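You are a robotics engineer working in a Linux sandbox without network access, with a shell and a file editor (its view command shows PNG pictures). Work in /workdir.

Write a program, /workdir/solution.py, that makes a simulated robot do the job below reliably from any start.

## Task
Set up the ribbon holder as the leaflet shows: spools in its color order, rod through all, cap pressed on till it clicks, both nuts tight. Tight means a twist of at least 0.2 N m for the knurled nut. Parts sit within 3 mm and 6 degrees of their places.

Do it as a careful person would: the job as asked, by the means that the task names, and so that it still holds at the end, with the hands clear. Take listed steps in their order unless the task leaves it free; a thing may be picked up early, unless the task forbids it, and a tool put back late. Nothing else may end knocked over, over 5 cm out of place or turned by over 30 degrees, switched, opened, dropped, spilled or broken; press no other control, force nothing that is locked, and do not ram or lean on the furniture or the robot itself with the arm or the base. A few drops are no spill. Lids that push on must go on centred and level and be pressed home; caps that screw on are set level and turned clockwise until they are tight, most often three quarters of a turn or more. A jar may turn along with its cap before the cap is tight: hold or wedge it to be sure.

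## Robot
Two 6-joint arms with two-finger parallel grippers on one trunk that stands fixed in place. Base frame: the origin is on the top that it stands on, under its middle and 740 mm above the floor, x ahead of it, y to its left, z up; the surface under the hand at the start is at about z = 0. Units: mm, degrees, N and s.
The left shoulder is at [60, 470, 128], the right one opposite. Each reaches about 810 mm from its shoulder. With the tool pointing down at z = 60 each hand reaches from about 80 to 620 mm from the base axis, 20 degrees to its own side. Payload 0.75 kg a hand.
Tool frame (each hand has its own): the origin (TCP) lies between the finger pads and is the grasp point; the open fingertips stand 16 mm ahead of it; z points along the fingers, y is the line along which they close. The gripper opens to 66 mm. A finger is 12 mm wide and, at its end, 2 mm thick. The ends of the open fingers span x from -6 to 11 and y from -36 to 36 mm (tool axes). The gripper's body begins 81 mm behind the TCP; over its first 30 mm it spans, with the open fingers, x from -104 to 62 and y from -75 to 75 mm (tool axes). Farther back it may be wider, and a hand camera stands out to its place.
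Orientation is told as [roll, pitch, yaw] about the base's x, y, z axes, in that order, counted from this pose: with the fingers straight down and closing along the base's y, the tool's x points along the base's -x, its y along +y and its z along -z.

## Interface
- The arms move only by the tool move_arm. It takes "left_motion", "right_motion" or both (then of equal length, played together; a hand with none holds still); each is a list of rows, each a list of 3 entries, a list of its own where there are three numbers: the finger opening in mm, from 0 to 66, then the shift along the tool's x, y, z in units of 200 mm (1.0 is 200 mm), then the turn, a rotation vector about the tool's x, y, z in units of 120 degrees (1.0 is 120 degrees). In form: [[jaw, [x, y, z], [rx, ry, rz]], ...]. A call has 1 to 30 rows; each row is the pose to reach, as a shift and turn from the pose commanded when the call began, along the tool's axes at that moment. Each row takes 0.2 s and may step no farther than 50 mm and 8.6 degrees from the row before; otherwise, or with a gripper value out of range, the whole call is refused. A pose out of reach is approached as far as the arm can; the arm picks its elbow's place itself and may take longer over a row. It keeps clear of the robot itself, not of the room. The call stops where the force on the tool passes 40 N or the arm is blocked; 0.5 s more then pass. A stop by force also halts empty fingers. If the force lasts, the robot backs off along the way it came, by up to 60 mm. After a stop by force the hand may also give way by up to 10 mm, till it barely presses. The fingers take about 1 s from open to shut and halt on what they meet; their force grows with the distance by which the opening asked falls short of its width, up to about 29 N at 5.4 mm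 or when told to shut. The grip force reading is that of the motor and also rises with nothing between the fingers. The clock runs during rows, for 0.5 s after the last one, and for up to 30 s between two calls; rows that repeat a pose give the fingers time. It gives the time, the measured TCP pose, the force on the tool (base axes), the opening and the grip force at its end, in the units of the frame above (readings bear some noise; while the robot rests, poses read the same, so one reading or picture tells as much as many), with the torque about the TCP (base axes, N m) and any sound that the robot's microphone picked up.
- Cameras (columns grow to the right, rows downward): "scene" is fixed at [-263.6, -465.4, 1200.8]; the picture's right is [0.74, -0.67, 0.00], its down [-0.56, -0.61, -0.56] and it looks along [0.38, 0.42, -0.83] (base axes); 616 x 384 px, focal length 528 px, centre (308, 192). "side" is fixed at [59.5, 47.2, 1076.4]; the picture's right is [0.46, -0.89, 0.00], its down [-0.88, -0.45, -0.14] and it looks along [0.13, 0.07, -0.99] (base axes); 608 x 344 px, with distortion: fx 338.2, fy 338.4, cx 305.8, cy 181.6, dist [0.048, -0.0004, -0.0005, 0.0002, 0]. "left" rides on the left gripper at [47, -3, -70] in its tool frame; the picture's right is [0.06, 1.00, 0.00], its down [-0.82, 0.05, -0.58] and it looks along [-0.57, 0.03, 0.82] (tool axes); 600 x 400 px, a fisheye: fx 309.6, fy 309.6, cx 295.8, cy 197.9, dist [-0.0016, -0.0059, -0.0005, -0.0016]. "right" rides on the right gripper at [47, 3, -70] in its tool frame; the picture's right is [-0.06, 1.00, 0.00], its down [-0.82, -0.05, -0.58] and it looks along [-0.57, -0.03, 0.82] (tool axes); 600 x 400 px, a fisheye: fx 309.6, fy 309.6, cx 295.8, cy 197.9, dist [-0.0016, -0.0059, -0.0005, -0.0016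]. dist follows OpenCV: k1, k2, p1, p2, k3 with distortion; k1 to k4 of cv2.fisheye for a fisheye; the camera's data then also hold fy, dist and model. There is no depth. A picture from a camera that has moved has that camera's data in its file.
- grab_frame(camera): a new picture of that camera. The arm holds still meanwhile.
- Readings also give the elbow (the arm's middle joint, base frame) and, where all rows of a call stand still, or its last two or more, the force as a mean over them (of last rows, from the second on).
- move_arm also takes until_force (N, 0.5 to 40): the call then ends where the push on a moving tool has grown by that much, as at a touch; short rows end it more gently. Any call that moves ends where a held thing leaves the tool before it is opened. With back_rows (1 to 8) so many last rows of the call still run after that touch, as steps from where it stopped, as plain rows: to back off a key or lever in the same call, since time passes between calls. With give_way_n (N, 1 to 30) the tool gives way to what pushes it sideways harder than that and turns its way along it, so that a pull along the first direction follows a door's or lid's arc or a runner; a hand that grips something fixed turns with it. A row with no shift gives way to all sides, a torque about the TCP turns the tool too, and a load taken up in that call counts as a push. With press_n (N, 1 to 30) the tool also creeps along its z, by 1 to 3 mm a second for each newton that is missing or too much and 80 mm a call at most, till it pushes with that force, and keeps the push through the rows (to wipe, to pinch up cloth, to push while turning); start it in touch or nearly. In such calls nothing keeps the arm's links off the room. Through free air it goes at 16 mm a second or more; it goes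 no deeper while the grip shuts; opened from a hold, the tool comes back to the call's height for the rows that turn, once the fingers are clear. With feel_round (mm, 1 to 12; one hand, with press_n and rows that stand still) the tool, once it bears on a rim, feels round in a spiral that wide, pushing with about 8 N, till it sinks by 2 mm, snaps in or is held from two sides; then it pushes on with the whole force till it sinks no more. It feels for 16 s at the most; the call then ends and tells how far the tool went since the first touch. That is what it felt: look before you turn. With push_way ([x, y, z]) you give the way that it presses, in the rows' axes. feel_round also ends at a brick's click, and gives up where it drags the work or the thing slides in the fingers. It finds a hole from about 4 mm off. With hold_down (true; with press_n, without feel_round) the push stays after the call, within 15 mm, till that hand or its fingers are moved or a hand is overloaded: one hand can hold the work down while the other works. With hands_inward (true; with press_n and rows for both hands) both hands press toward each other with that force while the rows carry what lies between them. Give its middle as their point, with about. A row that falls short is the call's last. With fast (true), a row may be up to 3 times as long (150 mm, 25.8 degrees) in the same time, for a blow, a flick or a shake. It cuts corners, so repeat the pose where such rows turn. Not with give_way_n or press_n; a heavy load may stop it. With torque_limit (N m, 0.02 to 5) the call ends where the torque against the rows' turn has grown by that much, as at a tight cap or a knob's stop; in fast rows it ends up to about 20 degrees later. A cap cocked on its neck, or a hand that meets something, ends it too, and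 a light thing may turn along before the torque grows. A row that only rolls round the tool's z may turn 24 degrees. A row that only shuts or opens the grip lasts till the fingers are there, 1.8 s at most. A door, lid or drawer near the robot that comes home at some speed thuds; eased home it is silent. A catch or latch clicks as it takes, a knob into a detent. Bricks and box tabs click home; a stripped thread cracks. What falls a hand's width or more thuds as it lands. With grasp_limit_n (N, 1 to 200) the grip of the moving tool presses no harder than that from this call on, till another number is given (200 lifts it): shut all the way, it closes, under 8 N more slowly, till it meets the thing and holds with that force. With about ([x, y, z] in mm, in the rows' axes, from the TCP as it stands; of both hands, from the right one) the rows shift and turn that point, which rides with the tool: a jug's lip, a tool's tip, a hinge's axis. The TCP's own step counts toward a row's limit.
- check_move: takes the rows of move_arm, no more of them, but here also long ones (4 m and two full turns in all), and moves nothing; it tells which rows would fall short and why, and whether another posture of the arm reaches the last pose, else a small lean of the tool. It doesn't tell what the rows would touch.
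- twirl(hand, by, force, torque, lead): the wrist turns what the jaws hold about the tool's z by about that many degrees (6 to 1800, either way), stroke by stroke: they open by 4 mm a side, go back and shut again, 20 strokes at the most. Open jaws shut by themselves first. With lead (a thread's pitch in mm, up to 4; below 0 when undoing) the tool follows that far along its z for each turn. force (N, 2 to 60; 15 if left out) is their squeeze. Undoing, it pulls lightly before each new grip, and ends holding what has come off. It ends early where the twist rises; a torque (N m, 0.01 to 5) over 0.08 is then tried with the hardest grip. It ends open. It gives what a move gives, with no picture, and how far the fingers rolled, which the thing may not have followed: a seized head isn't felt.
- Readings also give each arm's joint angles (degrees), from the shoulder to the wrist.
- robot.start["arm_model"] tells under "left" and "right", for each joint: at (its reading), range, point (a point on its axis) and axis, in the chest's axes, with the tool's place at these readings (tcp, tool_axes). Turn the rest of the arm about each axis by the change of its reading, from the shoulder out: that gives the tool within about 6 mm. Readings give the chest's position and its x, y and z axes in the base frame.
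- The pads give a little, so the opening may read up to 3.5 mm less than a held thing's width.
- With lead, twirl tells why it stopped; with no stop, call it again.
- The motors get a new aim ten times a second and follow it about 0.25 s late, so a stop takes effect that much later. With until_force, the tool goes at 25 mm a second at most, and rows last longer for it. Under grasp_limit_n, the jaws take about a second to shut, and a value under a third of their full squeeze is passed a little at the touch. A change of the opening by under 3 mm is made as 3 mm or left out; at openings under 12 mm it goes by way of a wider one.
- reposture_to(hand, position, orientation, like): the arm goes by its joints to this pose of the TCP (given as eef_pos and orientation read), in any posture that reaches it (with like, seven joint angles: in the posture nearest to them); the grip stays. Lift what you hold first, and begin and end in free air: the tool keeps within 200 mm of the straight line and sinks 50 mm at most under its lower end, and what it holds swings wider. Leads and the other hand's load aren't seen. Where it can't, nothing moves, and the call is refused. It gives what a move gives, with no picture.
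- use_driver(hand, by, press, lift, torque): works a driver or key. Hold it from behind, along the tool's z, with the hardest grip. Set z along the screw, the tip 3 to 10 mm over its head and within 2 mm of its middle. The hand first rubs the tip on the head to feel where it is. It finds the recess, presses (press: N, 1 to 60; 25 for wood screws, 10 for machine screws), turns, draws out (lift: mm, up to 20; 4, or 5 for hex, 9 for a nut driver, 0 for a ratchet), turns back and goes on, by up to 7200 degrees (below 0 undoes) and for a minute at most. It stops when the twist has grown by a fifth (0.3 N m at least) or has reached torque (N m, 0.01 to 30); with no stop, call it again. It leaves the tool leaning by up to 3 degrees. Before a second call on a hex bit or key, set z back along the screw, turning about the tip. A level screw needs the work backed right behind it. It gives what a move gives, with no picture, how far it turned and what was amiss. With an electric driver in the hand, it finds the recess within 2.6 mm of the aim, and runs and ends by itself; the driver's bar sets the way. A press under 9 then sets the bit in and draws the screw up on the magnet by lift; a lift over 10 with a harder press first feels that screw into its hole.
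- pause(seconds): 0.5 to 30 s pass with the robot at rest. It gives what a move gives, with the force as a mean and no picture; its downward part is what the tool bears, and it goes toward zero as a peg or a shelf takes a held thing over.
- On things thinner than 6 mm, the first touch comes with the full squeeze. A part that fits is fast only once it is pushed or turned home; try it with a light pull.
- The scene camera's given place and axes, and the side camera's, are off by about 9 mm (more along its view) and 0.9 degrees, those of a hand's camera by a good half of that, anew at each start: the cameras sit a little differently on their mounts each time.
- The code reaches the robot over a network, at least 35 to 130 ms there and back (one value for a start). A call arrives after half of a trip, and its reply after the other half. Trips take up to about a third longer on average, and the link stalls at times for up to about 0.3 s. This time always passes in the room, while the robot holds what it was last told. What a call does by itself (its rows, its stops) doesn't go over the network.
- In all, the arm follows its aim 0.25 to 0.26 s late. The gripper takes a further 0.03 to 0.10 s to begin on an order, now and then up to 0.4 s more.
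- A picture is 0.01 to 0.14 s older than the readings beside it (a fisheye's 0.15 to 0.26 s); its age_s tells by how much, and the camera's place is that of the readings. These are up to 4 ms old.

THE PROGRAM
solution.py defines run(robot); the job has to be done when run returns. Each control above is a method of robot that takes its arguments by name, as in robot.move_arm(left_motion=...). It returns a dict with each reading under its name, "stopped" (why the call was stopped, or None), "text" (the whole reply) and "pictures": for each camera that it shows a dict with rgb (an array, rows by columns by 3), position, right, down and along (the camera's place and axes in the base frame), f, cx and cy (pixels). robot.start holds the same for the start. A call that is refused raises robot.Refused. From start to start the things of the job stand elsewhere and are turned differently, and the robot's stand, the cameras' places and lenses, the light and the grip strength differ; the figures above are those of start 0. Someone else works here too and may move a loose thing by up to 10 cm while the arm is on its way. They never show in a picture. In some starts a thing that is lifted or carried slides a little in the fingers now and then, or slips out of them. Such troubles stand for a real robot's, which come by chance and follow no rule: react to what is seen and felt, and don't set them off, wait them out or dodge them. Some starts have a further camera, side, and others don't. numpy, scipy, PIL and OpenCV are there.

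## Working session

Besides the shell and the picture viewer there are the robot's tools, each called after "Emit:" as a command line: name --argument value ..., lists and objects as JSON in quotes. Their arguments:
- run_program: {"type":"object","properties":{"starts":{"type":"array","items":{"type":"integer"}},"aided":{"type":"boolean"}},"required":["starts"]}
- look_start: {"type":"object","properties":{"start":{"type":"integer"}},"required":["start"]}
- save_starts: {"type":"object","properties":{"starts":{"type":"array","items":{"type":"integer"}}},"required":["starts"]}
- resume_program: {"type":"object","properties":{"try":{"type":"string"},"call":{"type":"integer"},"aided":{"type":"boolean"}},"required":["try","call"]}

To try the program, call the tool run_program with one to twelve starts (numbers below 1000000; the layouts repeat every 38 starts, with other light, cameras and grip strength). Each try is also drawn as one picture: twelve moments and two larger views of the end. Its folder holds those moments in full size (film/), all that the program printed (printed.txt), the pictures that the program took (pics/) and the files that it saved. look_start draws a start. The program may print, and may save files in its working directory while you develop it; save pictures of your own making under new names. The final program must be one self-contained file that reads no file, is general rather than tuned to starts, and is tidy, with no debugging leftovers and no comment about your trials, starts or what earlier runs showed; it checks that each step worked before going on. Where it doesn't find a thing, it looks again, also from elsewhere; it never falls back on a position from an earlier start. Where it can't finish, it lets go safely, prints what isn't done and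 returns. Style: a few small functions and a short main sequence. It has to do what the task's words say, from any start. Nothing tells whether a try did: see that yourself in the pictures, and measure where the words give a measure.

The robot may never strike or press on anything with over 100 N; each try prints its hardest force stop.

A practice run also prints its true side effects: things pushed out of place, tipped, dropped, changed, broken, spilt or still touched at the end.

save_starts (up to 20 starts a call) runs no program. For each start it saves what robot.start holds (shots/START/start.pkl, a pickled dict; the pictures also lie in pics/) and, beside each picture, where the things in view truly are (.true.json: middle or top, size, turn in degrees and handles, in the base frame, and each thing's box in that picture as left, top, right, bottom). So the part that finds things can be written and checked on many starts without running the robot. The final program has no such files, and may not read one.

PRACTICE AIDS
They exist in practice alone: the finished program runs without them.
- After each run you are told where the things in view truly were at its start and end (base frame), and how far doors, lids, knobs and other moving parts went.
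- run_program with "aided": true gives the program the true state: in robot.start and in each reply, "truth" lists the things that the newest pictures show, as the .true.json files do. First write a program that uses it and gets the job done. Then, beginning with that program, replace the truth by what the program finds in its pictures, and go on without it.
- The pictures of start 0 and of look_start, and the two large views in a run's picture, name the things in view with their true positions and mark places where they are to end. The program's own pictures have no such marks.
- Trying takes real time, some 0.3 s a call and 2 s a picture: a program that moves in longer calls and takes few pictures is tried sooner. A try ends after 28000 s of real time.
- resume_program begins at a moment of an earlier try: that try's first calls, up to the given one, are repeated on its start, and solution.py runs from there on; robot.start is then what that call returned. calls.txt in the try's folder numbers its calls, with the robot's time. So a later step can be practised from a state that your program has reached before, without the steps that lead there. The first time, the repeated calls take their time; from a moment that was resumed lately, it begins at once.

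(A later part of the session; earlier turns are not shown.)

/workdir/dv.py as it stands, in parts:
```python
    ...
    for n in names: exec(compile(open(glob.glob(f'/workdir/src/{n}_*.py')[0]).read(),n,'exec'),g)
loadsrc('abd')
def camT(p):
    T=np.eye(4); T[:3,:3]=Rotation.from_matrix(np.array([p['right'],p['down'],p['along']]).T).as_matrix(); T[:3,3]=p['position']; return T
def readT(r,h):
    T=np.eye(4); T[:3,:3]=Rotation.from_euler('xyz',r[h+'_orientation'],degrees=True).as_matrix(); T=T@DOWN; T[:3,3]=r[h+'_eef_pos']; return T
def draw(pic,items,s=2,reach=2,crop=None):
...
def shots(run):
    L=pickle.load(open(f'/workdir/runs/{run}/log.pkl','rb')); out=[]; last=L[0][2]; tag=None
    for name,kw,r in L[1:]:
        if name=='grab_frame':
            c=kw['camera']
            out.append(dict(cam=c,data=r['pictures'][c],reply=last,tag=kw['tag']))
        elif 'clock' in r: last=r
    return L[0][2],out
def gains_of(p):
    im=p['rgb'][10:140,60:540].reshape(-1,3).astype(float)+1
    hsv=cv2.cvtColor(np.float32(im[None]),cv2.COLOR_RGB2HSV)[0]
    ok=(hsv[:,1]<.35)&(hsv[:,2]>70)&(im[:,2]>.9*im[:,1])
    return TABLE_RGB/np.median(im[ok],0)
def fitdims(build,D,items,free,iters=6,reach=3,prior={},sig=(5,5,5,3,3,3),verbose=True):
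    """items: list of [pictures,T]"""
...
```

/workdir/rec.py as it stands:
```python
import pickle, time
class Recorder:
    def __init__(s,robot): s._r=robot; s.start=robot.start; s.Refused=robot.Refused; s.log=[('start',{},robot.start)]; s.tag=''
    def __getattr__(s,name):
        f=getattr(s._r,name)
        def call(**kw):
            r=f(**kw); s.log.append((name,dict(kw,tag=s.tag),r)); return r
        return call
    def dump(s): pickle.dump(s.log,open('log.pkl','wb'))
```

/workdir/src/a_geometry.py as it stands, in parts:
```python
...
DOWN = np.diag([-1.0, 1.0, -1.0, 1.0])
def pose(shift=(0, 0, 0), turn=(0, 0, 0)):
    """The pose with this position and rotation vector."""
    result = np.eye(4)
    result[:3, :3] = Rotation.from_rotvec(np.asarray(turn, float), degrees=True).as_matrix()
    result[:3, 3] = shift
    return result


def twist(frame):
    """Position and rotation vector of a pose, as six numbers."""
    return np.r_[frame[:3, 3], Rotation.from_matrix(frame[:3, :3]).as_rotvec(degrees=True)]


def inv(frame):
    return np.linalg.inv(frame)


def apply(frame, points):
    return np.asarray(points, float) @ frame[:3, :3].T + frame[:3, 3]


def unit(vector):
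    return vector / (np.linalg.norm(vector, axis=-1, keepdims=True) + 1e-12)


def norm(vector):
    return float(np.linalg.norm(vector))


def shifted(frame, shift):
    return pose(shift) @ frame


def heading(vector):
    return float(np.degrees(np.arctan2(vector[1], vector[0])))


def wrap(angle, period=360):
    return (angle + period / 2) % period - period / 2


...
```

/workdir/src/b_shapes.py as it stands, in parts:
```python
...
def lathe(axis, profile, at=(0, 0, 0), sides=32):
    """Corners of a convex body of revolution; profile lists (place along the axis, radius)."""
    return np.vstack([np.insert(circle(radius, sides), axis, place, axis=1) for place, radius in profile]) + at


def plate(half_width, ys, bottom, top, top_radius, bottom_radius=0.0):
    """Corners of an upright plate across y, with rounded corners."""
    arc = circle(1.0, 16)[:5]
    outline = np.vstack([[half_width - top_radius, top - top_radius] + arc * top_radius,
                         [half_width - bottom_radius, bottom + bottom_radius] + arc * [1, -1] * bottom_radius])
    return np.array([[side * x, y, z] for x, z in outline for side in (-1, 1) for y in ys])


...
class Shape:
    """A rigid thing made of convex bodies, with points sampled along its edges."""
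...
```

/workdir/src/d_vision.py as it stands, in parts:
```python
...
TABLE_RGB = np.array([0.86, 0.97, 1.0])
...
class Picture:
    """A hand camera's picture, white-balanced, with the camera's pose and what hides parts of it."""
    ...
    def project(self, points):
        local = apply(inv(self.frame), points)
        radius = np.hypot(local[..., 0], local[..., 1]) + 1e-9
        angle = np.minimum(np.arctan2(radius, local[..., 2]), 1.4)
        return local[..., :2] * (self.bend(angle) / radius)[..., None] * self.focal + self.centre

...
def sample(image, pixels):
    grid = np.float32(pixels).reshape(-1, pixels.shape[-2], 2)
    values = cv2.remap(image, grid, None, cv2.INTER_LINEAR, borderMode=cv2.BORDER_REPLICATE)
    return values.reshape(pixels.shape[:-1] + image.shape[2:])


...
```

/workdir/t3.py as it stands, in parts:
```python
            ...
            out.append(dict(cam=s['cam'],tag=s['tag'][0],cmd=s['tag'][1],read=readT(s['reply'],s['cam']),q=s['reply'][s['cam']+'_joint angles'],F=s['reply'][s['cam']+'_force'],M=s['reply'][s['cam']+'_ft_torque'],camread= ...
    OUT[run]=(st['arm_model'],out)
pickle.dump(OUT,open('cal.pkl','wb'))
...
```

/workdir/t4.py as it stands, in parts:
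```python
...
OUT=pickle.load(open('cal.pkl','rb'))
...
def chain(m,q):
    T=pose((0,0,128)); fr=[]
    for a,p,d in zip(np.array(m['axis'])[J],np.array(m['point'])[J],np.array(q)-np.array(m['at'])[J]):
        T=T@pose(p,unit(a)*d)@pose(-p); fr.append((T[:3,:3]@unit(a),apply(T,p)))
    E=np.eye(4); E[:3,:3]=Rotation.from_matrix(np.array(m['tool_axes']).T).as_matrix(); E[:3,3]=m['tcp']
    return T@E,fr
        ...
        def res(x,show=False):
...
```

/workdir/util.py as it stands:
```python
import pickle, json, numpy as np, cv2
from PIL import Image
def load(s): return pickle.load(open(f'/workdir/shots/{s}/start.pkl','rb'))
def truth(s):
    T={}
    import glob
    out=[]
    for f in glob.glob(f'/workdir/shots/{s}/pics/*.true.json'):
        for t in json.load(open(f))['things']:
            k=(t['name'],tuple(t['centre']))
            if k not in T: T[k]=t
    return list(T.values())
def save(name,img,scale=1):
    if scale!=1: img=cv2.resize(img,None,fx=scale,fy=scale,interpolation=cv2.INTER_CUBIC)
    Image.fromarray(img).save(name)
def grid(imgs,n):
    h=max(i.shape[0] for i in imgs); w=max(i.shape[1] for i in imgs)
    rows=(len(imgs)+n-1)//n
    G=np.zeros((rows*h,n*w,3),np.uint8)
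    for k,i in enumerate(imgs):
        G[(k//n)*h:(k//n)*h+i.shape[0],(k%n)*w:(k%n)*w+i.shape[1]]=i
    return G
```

```bash
cd /workdir; cat > t5.py <<'E'
from dv import *
np.set_printoptions(suppress=True,linewidth=200,precision=3)
def MN(s): 
    T=pose((47,s*3,-70)); T[:3,:3]=Rotation.from_matrix(np.array([[.059*-s,.998,0],[-.82,.048*-s,-.573],[-.572,.034*-s,.82]]).T).as_matrix(); return T
M={('004_start0','left'):pose([-.64,6,-1.3],[.18,-.47,.04])@MN(-1),('004_start2','left'):pose([-7.88,3.62,-1.4],[-.3,-.39,-.02])@MN(-1),('004_start7','left'):pose([-4.71,.85,9],[-.43,-.45,-.03])@MN(-1),
 ('004_start0','right'):pose([1.05,-2.57,7.3],[-.36,.09,-.05])@MN(1),('004_start2','right'):pose([-1.07,-2.88,1.9],[.24,-.67,-.04])@MN(1),('004_start7','right'):pose([-4.83,.63,10.1],[-.78,-.11,.04])@MN(1)}
PICS={}
for run in ('004_start0','004_start2','004_start7'):
    st,S=shots(run)
    for c in ('left','right'):
        SS=[s for s in S if s['cam']==c and s['tag'][0]=='cal']
        d=dict(SS[0]['data']); d['rgb']=np.mean([s['data']['rgb'] for s in SS],0)
        PICS[run,c]=Picture(d,M[run,c],gains_of(SS[0]['data']))
if __name__=='__main__':
  ims=[]
  for key in (('004_start0','left'),('004_start2','left')):
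    p=PICS[key]
    for y in (-33,33):
        x,z=np.meshgrid(np.arange(-25,45,1/6),np.arange(25,-70,-1/6))
        im=sample(p.rgb,p.project(np.stack([x,x*0+y,z],-1))); im=(np.clip(im*1.6,0,1)**.7*255).astype(np.uint8)
        for k in range(-20,45,10): im[::4,(k+25)*6]=(255,0,0) if k else (0,0,255)
        for k in range(-60,25,10): im[(25-k)*6,::4]=(255,0,0) if k else (0,0,255)
        ims.append(im)
  save('v/a.png',grid(ims,4))
E
python3 t5.py
```

```text
(no output)
```

View /workdir/v/a.png

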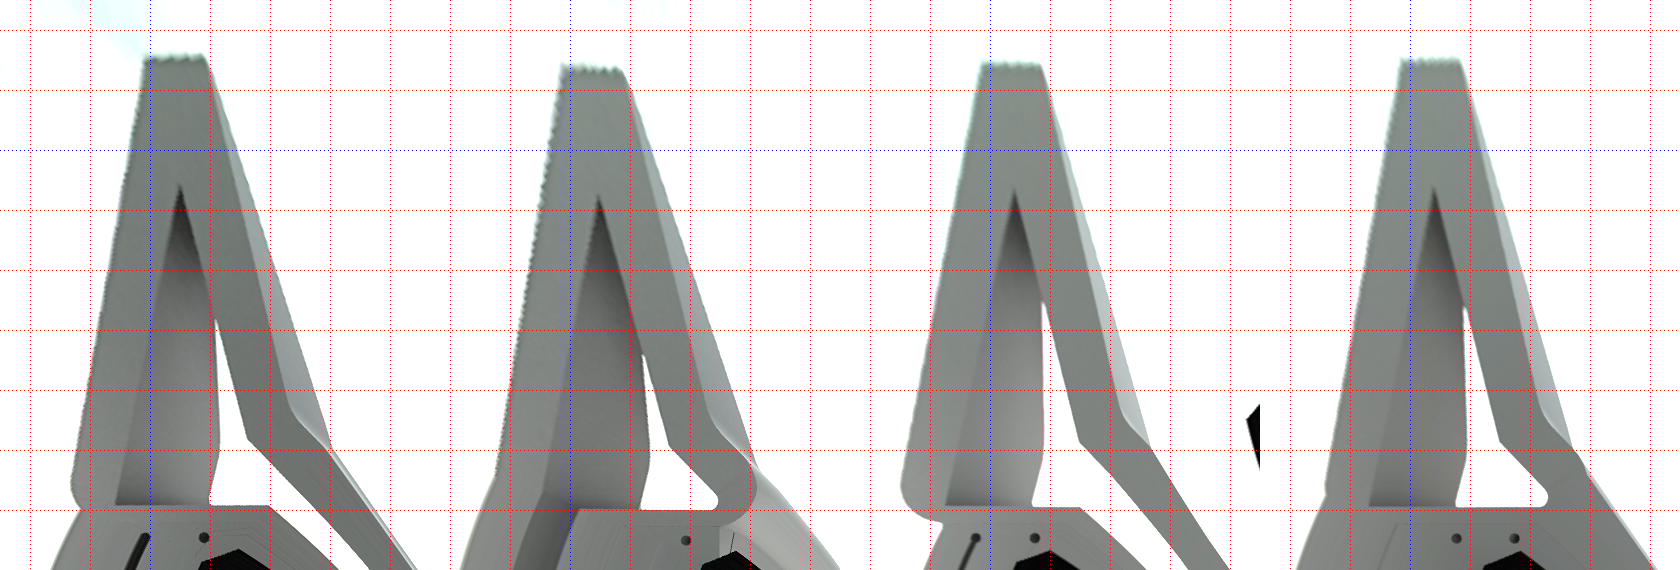

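```bash
cd /workdir; cat > t6.py <<'E'
from t5 import *
def fingers(d,jaw=66):
    g=type('o',(),d); B=[];K=[]
    for s in (-1,1):
        y=jaw/2+g.g
        B.append(np.array([[x,s*(y+t),z] for x,z,th in ((g.x0,g.zt,g.t0),(g.x1,g.zt,g.t0),(g.x2,-40,g.t1),(g.x3,-40,g.t1)) for t in (0,th)]))
        K.append(np.array([[x,s*(y+t),z] for x,z in ((-13,-34),(23,-34),(33,-50),(33,-66),(-20,-66)) for t in (-.5,17)]))
    return Shape('dark',B,(),K,1.0)
D=dict(g=0,x0=-1.3,x1=8.7,x2=22.5,x3=-12,zt=15,t0=1,t1=12)
if __name__=='__main__':
    items=[[[p],np.eye(4),(1,1,1,.3,.3,.3)] for p in PICS.values()]
    for it in items: it[1]=fit(fingers(D),it[0],it[1],it[2],(8,5,4)).frame
    for rep in range(4):
        mean=np.mean([twist(i[1]) for i in items],0)
        for i in items: i[1]=inv(pose(mean[:3],mean[3:]))@i[1]
        D=fitdims(fingers,D,[[i[0],i[1],(.01,)*6] for i in items],list(D),iters=4,reach=5)
        for i in items: f=fit(fingers(D),i[0],np.eye(4),i[2],(8,5,4,3,2)); i[1]=f.frame
    for i in items: print(twist(i[1]),apply(i[1],[0,0,10]))
    save('v/a.png',grid([draw(i[0][0],[(fingers(D),i[1])],1.3,crop=(0,100,600,400)) for i in items[:4]],2))
E
python3 t6.py
```

```text
{'g': -0.65, 'x0': -0.49, 'x1': 9.32, 'x2': 22.54, 'x3': -10.23, 'zt': 14.41, 't0': 1.36, 't1': 16.75} share 0.917 rms 0.393 last step 0.096
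{'g': -0.61, 'x0': -0.55, 'x1': 9.26, 'x2': 22.52, 'x3': -10.32, 'zt': 14.51, 't0': 1.44, 't1': 16.89} share 0.936 rms 0.359 last step 0.012
{'g': -0.53, 'x0': -0.64, 'x1': 9.18, 'x2': 22.49, 'x3': -10.45, 'zt': 14.69, 't0': 1.45, 't1': 16.95} share 0.936 rms 0.358 last step 0.018
{'g': -0.46, 'x0': -0.75, 'x1': 9.1, 'x2': 22.46, 'x3': -10.59, 'zt': 14.88, 't0': 1.46, 't1': 17.0} share 0.935 rms 0.359 last step 0.018
[ 0.207  0.362 -1.031  0.017 -0.009  1.098] [0.206 0.359 8.969]
[ 0.15   0.049  1.971 -0.205 -0.414 -0.085] [ 0.077  0.085 11.971]
[-0.513  0.003 -1.086  0.184  0.446 -0.086] [-0.435 -0.029  8.914]
[ 0.036  0.038  0.773 -0.068 -0.2    0.27 ] [ 0.001  0.05  10.772]
[-0.018 -0.28  -0.647 -0.356  0.044  0.449] [-0.01  -0.218  9.353]
[ 0.093  0.275  0.174  0.291  0.122 -0.348] [ 0.115  0.224 10.174]
```

View /workdir/v/a.png

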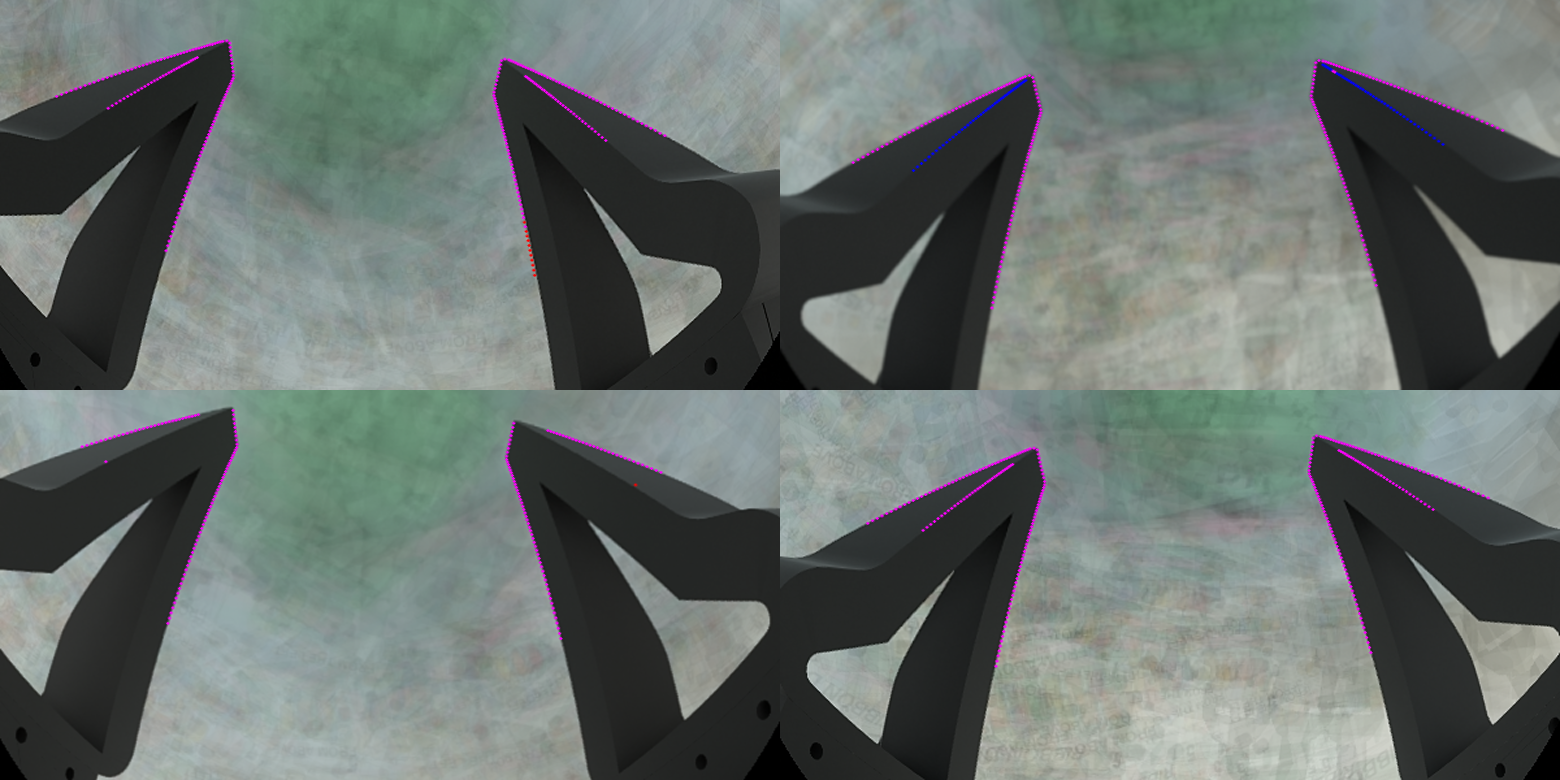

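```bash
cd /workdir; cat > t7.py <<'E'
from t4 import *
for run,(model,out) in OUT.items():
  for c in ('left','right'):
    O=[o for o in out if o['cam']==c]; m=model[c]; E=[];TT=[];DQ=[];prev=None
    for o in O:
        q=np.array(o['q'])[J]; T,fr=chain(m,q)
        qc=least_squares(lambda q:twist(inv(chain(m,q)[0])@o['cmd']),q).x
        tau=np.array([a@(np.cross((T[:3,3]-p)/1000,o['F'])+o['M']) for a,p in fr])
        E.append(qc-q); TT.append(tau); DQ.append(q-prev if prev is not None else q*0); prev=q
    E,TT,DQ=map(np.array,(E,TT,DQ))
    K=[np.polyfit(E[:,j],TT[:,j],1) for j in range(6)]
    print(run,c,'Nm/deg',np.array([k[0] for k in K]),'bias',np.array([k[1] for k in K]),'res(deg)',np.array([np.std(TT[:,j]-np.polyval(K[j],E[:,j]))/abs(K[j][0]) for j in range(6)]))
    cal=np.array([o['tag']=='cal' for o in O])
    print('    lag+',np.array([E[cal&(DQ[:,j]>2),j].mean() for j in range(6)]),np.array([E[cal&(DQ[:,j]>2),j].std() for j in range(6)]),'lag-',np.array([E[cal&(DQ[:,j]<-2),j].mean() for j in range(6)]),np.array([E[cal&(DQ[:,j]<-2),j].std() for j in range(6)]))
E
python3 t7.py 2>&1 | grep -v -i warn; cat > t6b.py <<'E'
from t6 import *
D={'g': 0, 'x0': -1.4, 'x1': 8.6, 'x2': 22.4, 'x3': -11.4, 'zt': 16, 't0': 1.46, 't1': 17.0}
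F=lambda d:fingers(d,65.9)
items=[[[p],fit(F(D),[p],np.eye(4),(1,1,3,.3,.3,.3),(8,5,4,3,2)).frame,(1,1,3,.3,.3,.3)] for p in PICS.values()]
for rep in range(6):
    mean=np.mean([twist(i[1]) for i in items],0)*[1,1,0,1,1,1]
    for i in items: i[1]=inv(pose(mean[:3],mean[3:]))@i[1]
    D=fitdims(F,D,[[i[0],i[1],(.01,)*6] for i in items],list(D)[1:],iters=3,reach=3,verbose=rep==5)
    for i in items: f=fit(F(D),i[0],np.eye(4),i[2],(8,5,4,3,2)); i[1]=f.frame
for i in items: print(twist(i[1]))
L=pickle.load(open('runs/003_start0/log.pkl','rb'))
for i,j in ((20,65.9),(21,50),(22,30),(23,20),(24,10)):
    d=L[i][1]['pictures']['left']; p=Picture(d,M['004_start0','left'],gains_of(d)); f=fit(fingers(D,j),[p],np.eye(4),(1,1,3,.3,.3,.3),(8,5,4,3,2)); print(j,twist(f.frame),f.share)
s=load(0); print(twist(inv(readT(s,'left'))@camT(s['pictures']['left'])),twist(MN(-1)))
for c in ('left','right'): print(np.mean([twist(inv(readT(load(i),c))@camT(load(i)['pictures'][c])) for i in range(40)],0))
E
python3 t6b.py
```

```text
004_start0 left Nm/deg [-0.54  0.   -3.92  0.19  1.75 -0.04] bias [-0.08  0.18 -0.21 -0.12 -0.03 -0.01] res(deg) [  0.47 359.51   0.3    0.66   0.7    0.63]
    lag+ [0.06 0.35 0.3  0.44 0.14 0.08] [0.15 0.14 0.42 0.16 0.18 0.2 ] lag- [-0.28 -1.48 -0.48  0.23 -0.22 -0.36] [0.1  0.34 0.29 0.19 0.25 0.24]
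004_start0 right Nm/deg [-0.7   0.17 -4.03  0.14  1.49  0.  ] bias [ 0.04  0.28 -0.76  0.04 -0.01  0.  ] res(deg) [ 0.38  5.84  0.44  0.77  1.07 10.82]
    lag+ [0.29 1.02 0.16 0.22 0.17 0.24] [0.08 0.3  0.24 0.3  0.34 0.17] lag- [-0.14 -1.03 -0.74 -0.08 -0.1  -0.19] [0.13 0.04 0.44 0.26 0.11 0.37]
004_start2 left Nm/deg [-0.88  0.05 -4.32 -0.05  1.88 -0.07] bias [-0.07  0.2   0.03 -0.05  0.04 -0.  ] res(deg) [ 0.25 19.43  0.23  2.45  0.59  0.29]
    lag+ [0.11 0.38 0.45 0.25 0.2  0.16] [0.05 0.1  0.26 0.13 0.24 0.11] lag- [-0.26 -1.42 -0.42  0.08 -0.29 -0.28] [0.08 0.3  0.16 0.13 0.13 0.11]
004_start2 right Nm/deg [-0.4   0.29 -4.37  0.13  3.42 -0.04] bias [ 0.04  0.45 -0.89  0.   -0.06 -0.01] res(deg) [0.59 2.06 0.28 0.47 0.32 0.82]
    lag+ [0.01 0.89 0.15 0.51 0.25 0.16] [0.12 0.06 0.31 0.19 0.16 0.12] lag- [-0.13 -1.24 -0.63  0.25 -0.15 -0.46] [0.07 0.04 0.11 0.35 0.24 0.28]
004_start7 left Nm/deg [-0.7  -0.07 -4.43 -0.09  1.93 -0.07] bias [-0.05  0.09  0.5   0.    0.36 -0.01] res(deg) [ 0.37 11.72  0.2   1.53  0.51  0.32]
    lag+ [0.11 0.32 0.38 0.28 0.18 0.07] [0.11 0.1  0.25 0.18 0.2  0.11] lag- [-0.17 -1.32 -0.32  0.16 -0.32 -0.38] [0.08 0.35 0.23 0.1  0.14 0.15]
004_start7 right Nm/deg [-0.89  0.42 -4.48  0.29  3.02 -0.04] bias [ 0.03  0.28 -1.1  -0.08  0.16 -0.04] res(deg) [0.37 1.57 0.23 0.39 0.43 0.62]
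    lag+ [ 0.12  1.01  0.21  0.48  0.22 -0.01] [0.05 0.11 0.22 0.19 0.24 0.23] lag- [-0.19 -0.96 -0.91  0.31 -0.21 -0.45] [0.08 0.19 0.2  0.18 0.19 0.24]
{'g': 0, 'x0': -1.31, 'x1': 8.63, 'x2': 22.28, 'x3': -11.36, 'zt': 15.93, 't0': 1.53, 't1': 17.27} share 0.932 rms 0.324 last step 0.01
[ 0.191  0.343 -1.052  0.022 -0.001  1.105]
[ 0.111  0.05   1.938 -0.201 -0.417 -0.081]
[-0.463  0.001 -1.101  0.182  0.426 -0.088]
[ 0.012  0.037  0.771 -0.063 -0.202  0.271]
[ 0.007 -0.251 -0.774 -0.359  0.046  0.451]
[ 0.122  0.246  0.062  0.29   0.126 -0.346]
65.9 [ 0.187  0.341 -1.05   0.029 -0.012  1.103] 0.9747292418772563
50 [ 0.649  0.225 -2.144 -0.361 -0.292  0.776] 0.7777777777777778
30 [ 1.235 -0.113 -3.195 -0.322 -0.651  0.18 ] 0.6194331983805668
20 [-0.042 -0.211  0.412 -0.012 -0.87   0.036] 0.6011904761904762
10 [ 0.119  0.061  0.263 -0.011 -0.957  0.02 ] 0.9767441860465116
[ 46.793  -2.631 -70.49  -28.082 -26.583  83.644] [ 47.     -3.    -70.    -27.939 -26.322  83.712]
[ 47.349  -2.902 -70.513 -28.081 -26.442  83.638]
[ 47.214   2.907 -71.32  -26.876 -28.546  90.207]
```

```bash
cd /workdir; python3 - <<'E'
import re
s=open('src/a_geometry.py').read()
s=s.replace("Rotation.from_rotvec(np.asarray(turn, float), degrees=True).as_matrix()","cv2.Rodrigues(np.radians(np.asarray(turn, float)))[0]")
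open('src/a_geometry.py','w').write(s)
E
cat > src/c_parts.py <<'E'

# ---------------------------------------------------------------- the parts
# The holder's frame lies on the table under the rod's middle; y runs along the rod, the studs stand at -x.

FLOOR, RAIL_TOP, ROD_HEIGHT, WALL_TOP = 10.0, 24.1, 39.0, 59.0
WALL_IN, WALL_OUT, PITCH = 93.15, 101.2, 38.0
STUD_X, STUD_Y, COLLAR_TOP, STUD_TOP = -78.6, 82.0, 19.0, 39.0


def make_holder():
    bodies, blank, holes = [box((-98.3, 42.1), (-WALL_OUT, WALL_OUT), (0, FLOOR))], [], []
    for side in (-1, 1):
        bodies += [plate(42.1, (side * WALL_IN, side * WALL_OUT), FLOOR - 1, WALL_TOP, 8.4),
                   box((-87.2, -63.4), (side * 100, side * 123.2), (0, 1.5)),
                   box((side * 35.2, side * 42.1), (-94, 94), (FLOOR - 1, RAIL_TOP))]
        bodies += [box((side * 26.25, side * 36), (bay * PITCH - 16.55, bay * PITCH + 16.55), (FLOOR - 1, RAIL_TOP))
                   for bay in range(-2, 3)]
        blank += [lathe(2, [(FLOOR, 8), (COLLAR_TOP, 8)], (STUD_X, side * STUD_Y, 0), 12),
                  lathe(2, [(FLOOR, 3.2), (STUD_TOP, 3.2)], (STUD_X, side * STUD_Y, 0), 8)]
        holes += [(1, side, (0, side * WALL_OUT, ROD_HEIGHT), 5.45), (1, -side, (0, side * WALL_IN, ROD_HEIGHT), 5.45)]
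    return Shape('holder', bodies, holes, blank, step=2.5)


def make_fingers(opening):
    """Both fingers in the tool's frame."""
    tip = ((-1.3, 15.9, 1.5), (8.6, 15.9, 1.5), (22.3, -40, 17.3), (-11.4, -40, 17.3))
    root = ((-13, -34), (23, -34), (34, -50), (34, -66), (-20, -66))
    return Shape('dark',
                 [np.array([[x, side * (opening / 2 + y), z] for x, z, thick in tip for y in (0, thick)])
                  for side in (-1, 1)],
                 blank=[np.array([[x, side * (opening / 2 + y), z] for x, z in root for y in (-0.5, 20)])
                        for side in (-1, 1)], step=1.0)


HOLDER = make_holder()

E
cat > src/e_arm.py <<'E'

# ---------------------------------------------------------------- an arm

JOINTS = [0, 1, 3, 4, 5, 6]
OPEN = 66.0


class Trouble(Exception):
    """A step did not work."""


def rotation_of(columns, position):
    frame = pose(position)
    frame[:3, :3] = Rotation.from_matrix(np.transpose(columns)).as_matrix()
    return frame


class Arm:
    """One arm, with its joint errors, its friction and its camera's place."""

    def __init__(self, robot, side):
        self.robot, self.side = robot, side
        model = robot.start['arm_model'][side]
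        self.chest = rotation_of(robot.start['chest axes'], robot.start['chest position'])
        self.axes, self.points = unit(np.array(model['axis'])[JOINTS]), np.array(model['point'])[JOINTS]
        self.rest, self.limits = np.array(model['at'])[JOINTS], np.array(model['range'])[JOINTS].T
        self.home = rotation_of(model['tool_axes'], model['tcp'])
        self.shoulder = apply(self.chest, self.points[1])
        self.offsets = np.zeros(6)
        self.friction = np.array([0.15, 0.85, 0.4, 0.15, 0.2, 0.2])
        self.bias = np.zeros(6)
        self.jaw = OPEN
        self.note(robot.start)
        self.command = self.angles.copy()
        data = robot.start['pictures'][side]
        camera = rotation_of([data['right'], data['down'], data['along']], data['position'])
        self.mount = inv(self.forward(self.angles)) @ camera
        self.gains = table_gains(data['rgb'])

    def chain(self, angles):
        """The tool's pose at these joint angles, and how it moves per degree of each joint."""
        frame, axes, points = self.chest, [], []
        for axis, point, change in zip(self.axes, self.points, angles - self.rest):
            turn = pose(turn=axis * change)
            turn[:3, 3] = point - turn[:3, :3] @ point
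            frame = frame @ turn
            axes.append(frame[:3, :3] @ axis)
            points.append(apply(frame, point))
        frame = frame @ self.home
        return frame, np.c_[np.radians(np.cross(axes, frame[:3, 3] - np.array(points))), axes].T

    def forward(self, angles):
        return self.chain(angles)[0]

    def solve(self, goal, angles):
        """Joint angles for a pose, found from the given ones; None if it is out of reach."""
        for _ in range(40):
            frame, slopes = self.chain(angles)
            miss = np.r_[goal[:3, 3] - frame[:3, 3], twist(goal @ inv(frame))[3:]]
            if norm(miss) < 0.002:
                return angles
            step = np.linalg.solve(slopes.T @ slopes + 1e-4 * np.eye(6), slopes.T @ miss)
            angles = angles + step / max(1.0, np.abs(step[:5]).max() / 15)
            angles[2] = max(angles[2], 4.0)
        return None

    def posture(self, goal, margin=8):
        """Joint angles for a true pose, well inside their ranges; None if there are none."""
        offset = goal[:3, 3] - self.shoulder
        swing = self.rest[0] + self.axes[0, 2] * wrap(heading(offset) - heading(self.points[4] - self.points[1]))
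        angles = self.solve(goal, np.array([swing, 15, 80, 0, 80, 0]))
        if angles is None:
            return None
        angles[5] = wrap(angles[5])
        slack = np.minimum(angles - self.offsets - self.limits[0], self.limits[1] - angles + self.offsets)
        return angles if slack.min() > margin and slack[2] > 2 * margin and angles[4] > 15 else None

    def note(self, reply):
        self.reply = reply
        turn = Rotation.from_euler('xyz', reply[f'{self.side}_orientation'], degrees=True).as_rotvec(degrees=True)
        read = np.array(reply[f'{self.side}_joint angles'])[JOINTS]
        frame, slopes = self.chain(read)
        told = pose(reply[f'{self.side}_eef_pos'], turn) @ DOWN
        miss = np.r_[told[:3, 3] - frame[:3, 3], twist(told @ inv(frame))[3:]]
        weights = np.repeat([1 / 0.13, 1 / 0.04], 3) ** 2
        self.angles = read + np.linalg.solve(slopes.T * weights @ slopes + np.eye(6) / 0.035 ** 2,
                                             slopes.T * weights @ miss)
        self.opening = reply[f'{self.side}_opening']
        self.force = np.array(reply[f'{self.side}_force'])

    @property
    def tool(self):
        """Where the tool truly is."""
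        return self.forward(self.angles + self.offsets)

    def play(self, commands, **options):
        """Sends a list of joint commands as rows of move_arm."""
        for first in range(0, len(commands), 30):
            batch, start = commands[first:first + 30], inv(self.forward(self.command))
            steps = [twist(start @ self.forward(command)) for command in batch]
            rows = [[float(self.jaw), (step[:3] / 200).tolist(), (step[3:] / 120).tolist()] for step in steps]
            self.note(self.robot.move_arm(**{f'{self.side}_motion': rows}, **options))
            self.command = self.angles + self.bias if self.reply['stopped'] else batch[-1]
            if self.reply['stopped']:
                return

    def path(self, start, goal, speed):
        """True joint angles, row by row, along a straight line; big turns go the way the wrist allows."""
        frame = self.forward(start)
        change = twist(inv(frame) @ goal)
        swings = norm(change[3:]) > 25 or norm(change[:3]) > 200
        end = self.posture(goal, 3) if swings else self.solve(goal, start)
        if end is None:
            raise Trouble(f'the {self.side} arm does not reach {goal[:3, 3].round()}')
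        turn = np.abs(end - start)[3:].max() if swings else 0
        count = int(np.ceil(max(norm(change[:3]) / speed, norm(change[3:]) / 6, turn / 6, 1)))
        route = []
        for part in np.arange(1, count + 1) / count:
            between = start + part * (end - start)
            waypoint = self.forward(between) if swings else frame @ pose(turn=part * change[3:])
            waypoint[:3, 3] = frame[:3, 3] + part * (goal[:3, 3] - frame[:3, 3])
            exact = self.solve(waypoint, between)
            route.append(between if exact is None else exact)
        return route

    def move(self, *goals, speed=30, rest=1, learn=True, **options):
        """Takes the tool through true poses, with each joint's friction allowed for; speed is mm a row."""
        route = [self.angles + self.offsets]
        for goal in goals:
            route += self.path(route[-1], goal, speed)
        route = np.array(route) - self.offsets
        ahead = route[np.minimum(np.arange(1, len(route)), len(route) - 1)]
        behind = route[np.maximum(np.arange(len(route) - 1) - 3, 0)]
        pushes = np.clip((ahead - behind) / 0.08, -1, 1)
        commands = list(route[1:] + self.bias + pushes * self.friction)
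        self.play(self.bridged(commands + [commands[-1]] * rest), **options)
        if learn and not self.reply['stopped']:
            miss = np.clip(route[-1] - self.angles, -1, 1)
            self.bias += 0.5 * miss
            self.friction = np.clip(self.friction + 0.3 * miss * pushes[-1], 0.03, 1.6)

    def bridged(self, commands):
        """The commands, with more put in wherever a step is too long for one row."""
        result = [self.command]
        for command in commands:
            step = twist(inv(self.forward(result[-1])) @ self.forward(command))
            count = int(max(norm(step[:3]) / 45, norm(step[3:]) / 8)) + 1
            result += list(np.linspace(result[-1], command, count + 1)[1:])
        return result[1:]

    def restart(self, goal=None):
        """Goes to a pose in free air by an absolute order, so that the commanded pose is known again."""
        angles = (self.angles if goal is None else self.posture(goal, 3) - self.offsets) + self.bias
        frame = self.forward(angles)
        turn = Rotation.from_matrix((frame @ DOWN)[:3, :3]).as_euler('xyz', degrees=True)
        self.note(self.robot.reposture_to(hand=self.side, position=frame[:3, 3].tolist(), orientation=turn.tolist(),
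                                          like=np.insert(angles, 2, 0).tolist()))
        self.command = angles

    def set_jaw(self, opening):
        self.jaw = float(np.clip(opening, 0, OPEN))
        self.play([self.command] * 2)

    def look(self):
        data = self.robot.grab_frame(camera=self.side)['pictures'][self.side]
        picture = Picture(data, self.tool @ self.mount, self.gains)
        picture.hiding = [(make_fingers(max(self.opening - 1, 0.5)), self.tool)]
        return picture

E
cat >> src/d_vision.py <<'E'

def table_gains(rgb):
    """Gains that give the table, which fills most of a picture's upper part, its known colour."""
    pixels = np.float32(rgb[10:140, 60:540]).reshape(-1, 3) + 1
    plain = (pixels.min(1) > 0.62 * pixels.max(1)) & (pixels.max(1) > 60) & (pixels[:, 2] > 0.9 * pixels[:, 1])
    return TABLE_RGB / np.median(pixels[plain] if plain.sum() > 2000 else pixels, axis=0)

E
sed -i "s/^loadsrc('abd')/loadsrc('abcde')/" dv.py
cat > exp2.py <<'E'
def rpy(p,o=(0,0,0)):
    T=np.eye(4); T[:3,:3]=Rotation.from_euler('xyz',o,degrees=True).as_matrix(); T=T@DOWN; T[:3,3]=p; return T
def run(robot):
    np.set_printoptions(suppress=True,linewidth=200,precision=2)
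    robot=Recorder(robot); L=Arm(robot,'left'); R=Arm(robot,'right'); rng=np.random.default_rng(1)
    R.restart(rpy([280,-250,250])); print(R.reply['text'][:200].replace('\n',' '), R.command-R.angles)
    L.restart(rpy([300,200,220])); print(L.command-L.angles)
    for A,c,o in ((L,[330,130,130],(0,0,0)),(R,[330,-120,130],(0,0,90))):
      for rest in (0,1):
        E=[]
        for k in range(10):
            T=rpy(c+rng.uniform(-1,1,3)*[40,40,30],o+rng.uniform(-1,1,3)*[3,3,20]); e=[]
            for it in range(3):
                robot.tag=('fine',T); A.move(T,rest=rest); e.append(np.r_[A.tool[:3,3]-T[:3,3],norm(twist(inv(T)@A.tool)[3:])])
            for it in range(3):
                T=shifted(T,-Z*6); robot.tag=('down',T); A.move(T,rest=rest,speed=3); e.append(np.r_[A.tool[:3,3]-T[:3,3],norm(twist(inv(T)@A.tool)[3:])])
            E.append(e)
        print(A.side,rest,'rms\n',np.sqrt((np.array(E)**2).mean(0)),A.friction,A.bias)
      A.move(rpy([300,300 if A is L else -250,220]))
    R.move(rpy([300,-120,250],(0,-55,90)))
    for yaw in (0,-90,-180):
        robot.tag=('hand',yaw); L.move(rpy([300,130,160],(0,0,yaw))); R.look()
    robot.dump()
E
cat src/[a-e]_*.py rec.py exp2.py > solution.py
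```

```text
(no output)
```

Emit:
run_program --starts '[0]'

```text
start 0: the program ran to its end; ended at 285 s after 251 calls; force stops 0; side effects: none; picture: runs/005_start0/film.png
truly, at the start (base frame, mm): spool divider middle [158.0, 368.0, 27.0], turned -61.0 degrees; spool divider middle [174.0, 338.0, 27.0], turned -61.0 degrees; spool divider middle [191.0, 308.0, 27.0], turned -61.0 degrees; spool divider middle [207.0, 279.0, 27.0], turned -61.0 degrees; small ribbon spool middle [168.0, -135.0, 33.0], turned -160.0 degrees; small ribbon spool middle [112.0, 20.0, 33.0], turned -160.0 degrees; small ribbon spool middle [187.0, -186.0, 33.0], turned -160.0 degrees; small ribbon spool middle [131.0, -31.0, 33.0], turned -160.0 degrees; small ribbon spool middle [149.0, -83.0, 33.0], turned -160.0 degrees; spool rod middle [355.0, -167.0, 22.0], turned -158.0 degrees; guide bar middle [436.0, 134.0, 6.0], turned -96.0 degrees; rod cap middle [309.0, 354.0, 11.0], turned -156.0 degrees; knurled nut middle [468.0, 377.0, 7.0], turned 56.0 degrees; knurled nut middle [303.0, 461.0, 7.0], turned 140.0 degrees; divider block middle [183.0, 323.0, 8.0], turned -61.0 degrees; spool cradle middle [148.0, -83.0, 7.0], turned -70.0 degrees
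truly, at the end (base frame, mm): spool divider middle [158.0, 368.0, 27.0], turned -61.0 degrees; spool divider middle [174.0, 338.0, 27.0], turned -61.0 degrees; spool divider middle [191.0, 308.0, 27.0], turned -61.0 degrees; spool divider middle [207.0, 279.0, 27.0], turned -61.0 degrees; small ribbon spool middle [168.0, -135.0, 33.0], turned -160.0 degrees; small ribbon spool middle [112.0, 20.0, 33.0], turned -160.0 degrees; small ribbon spool middle [187.0, -186.0, 33.0], turned -160.0 degrees; small ribbon spool middle [131.0, -31.0, 33.0], turned -160.0 degrees; small ribbon spool middle [149.0, -83.0, 33.0], turned -160.0 degrees; spool rod middle [355.0, -167.0, 22.0], turned -158.0 degrees; guide bar middle [436.0, 134.0, 6.0], turned -96.0 degrees; rod cap middle [309.0, 354.0, 11.0], turned -156.0 degrees; knurled nut middle [468.0, 377.0, 7.0], turned 56.0 degrees; knurled nut middle [303.0, 461.0, 7.0], turned 140.0 degrees; rod rest middle [356.0, -169.0, 12.0], turned -68.0 degrees; divider block middle [183.0, 323.0, 8.0], turned -61.0 degrees
clock: 2.2 left_eef_pos: [326.7, 314.6, 236.5] left_orientation: [0.2, 0.4, 0.0] left_force: [0.9, -0.5, -0.2] left_ft_torque: [0.05, -0.02, -0.01] left_opening: 65.9 left_grip_force: 0.0 left_joint a [-0.21 -1.74  0.26 -0.   -0.2  -0.26]
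[ 0.35  0.06 -0.92  0.03 -0.26  0.33]
left 0 rms
 [[2.04 1.92 2.46 0.57]
 [1.23 1.56 2.44 0.43]
 [0.72 0.62 1.69 0.36]
 [0.69 0.99 1.75 0.24]
 [0.45 0.75 1.42 0.25]
 [0.67 0.75 0.85 0.31]] [0.11 1.22 0.46 0.14 0.25 0.27] [-0.   -1.25 -0.42 -0.17  0.05  0.08]
left 1 rms
 [[1.27 1.41 1.44 0.31]
 [0.81 1.04 1.21 0.39]
 [0.63 0.42 0.98 0.25]
 [0.49 0.87 1.44 0.24]
 [0.66 0.67 1.38 0.22]
 [0.69 0.75 1.02 0.26]] [0.15 0.99 0.59 0.07 0.33 0.15] [ 0.02 -1.39  0.07 -0.02 -0.32  0.09]
right 0 rms
 [[0.92 1.15 4.29 0.59]
 [0.72 0.58 2.1  0.42]
 [0.78 0.91 2.47 0.49]
 [0.47 0.65 1.06 0.26]
 [0.37 0.49 1.62 0.22]
 [0.42 0.46 0.71 0.3 ]] [0.17 1.16 0.49 0.14 0.24 0.18] [-0.13 -1.32 -0.47  0.07 -0.07 -0.25]
right 1 rms
 [[1.57 1.03 1.83 0.32]
 [1.01 1.27 1.61 0.48]
 [0.87 1.25 1.33 0.33]
 [0.85 0.57 1.45 0.28]
 [0.65 0.66 1.17 0.29]
 [0.8  0.53 1.01 0.26]] [0.19 1.09 0.46 0.08 0.11 0.12] [ 0.01 -1.32 -0.46  0.07 -0.   -0.05]
```

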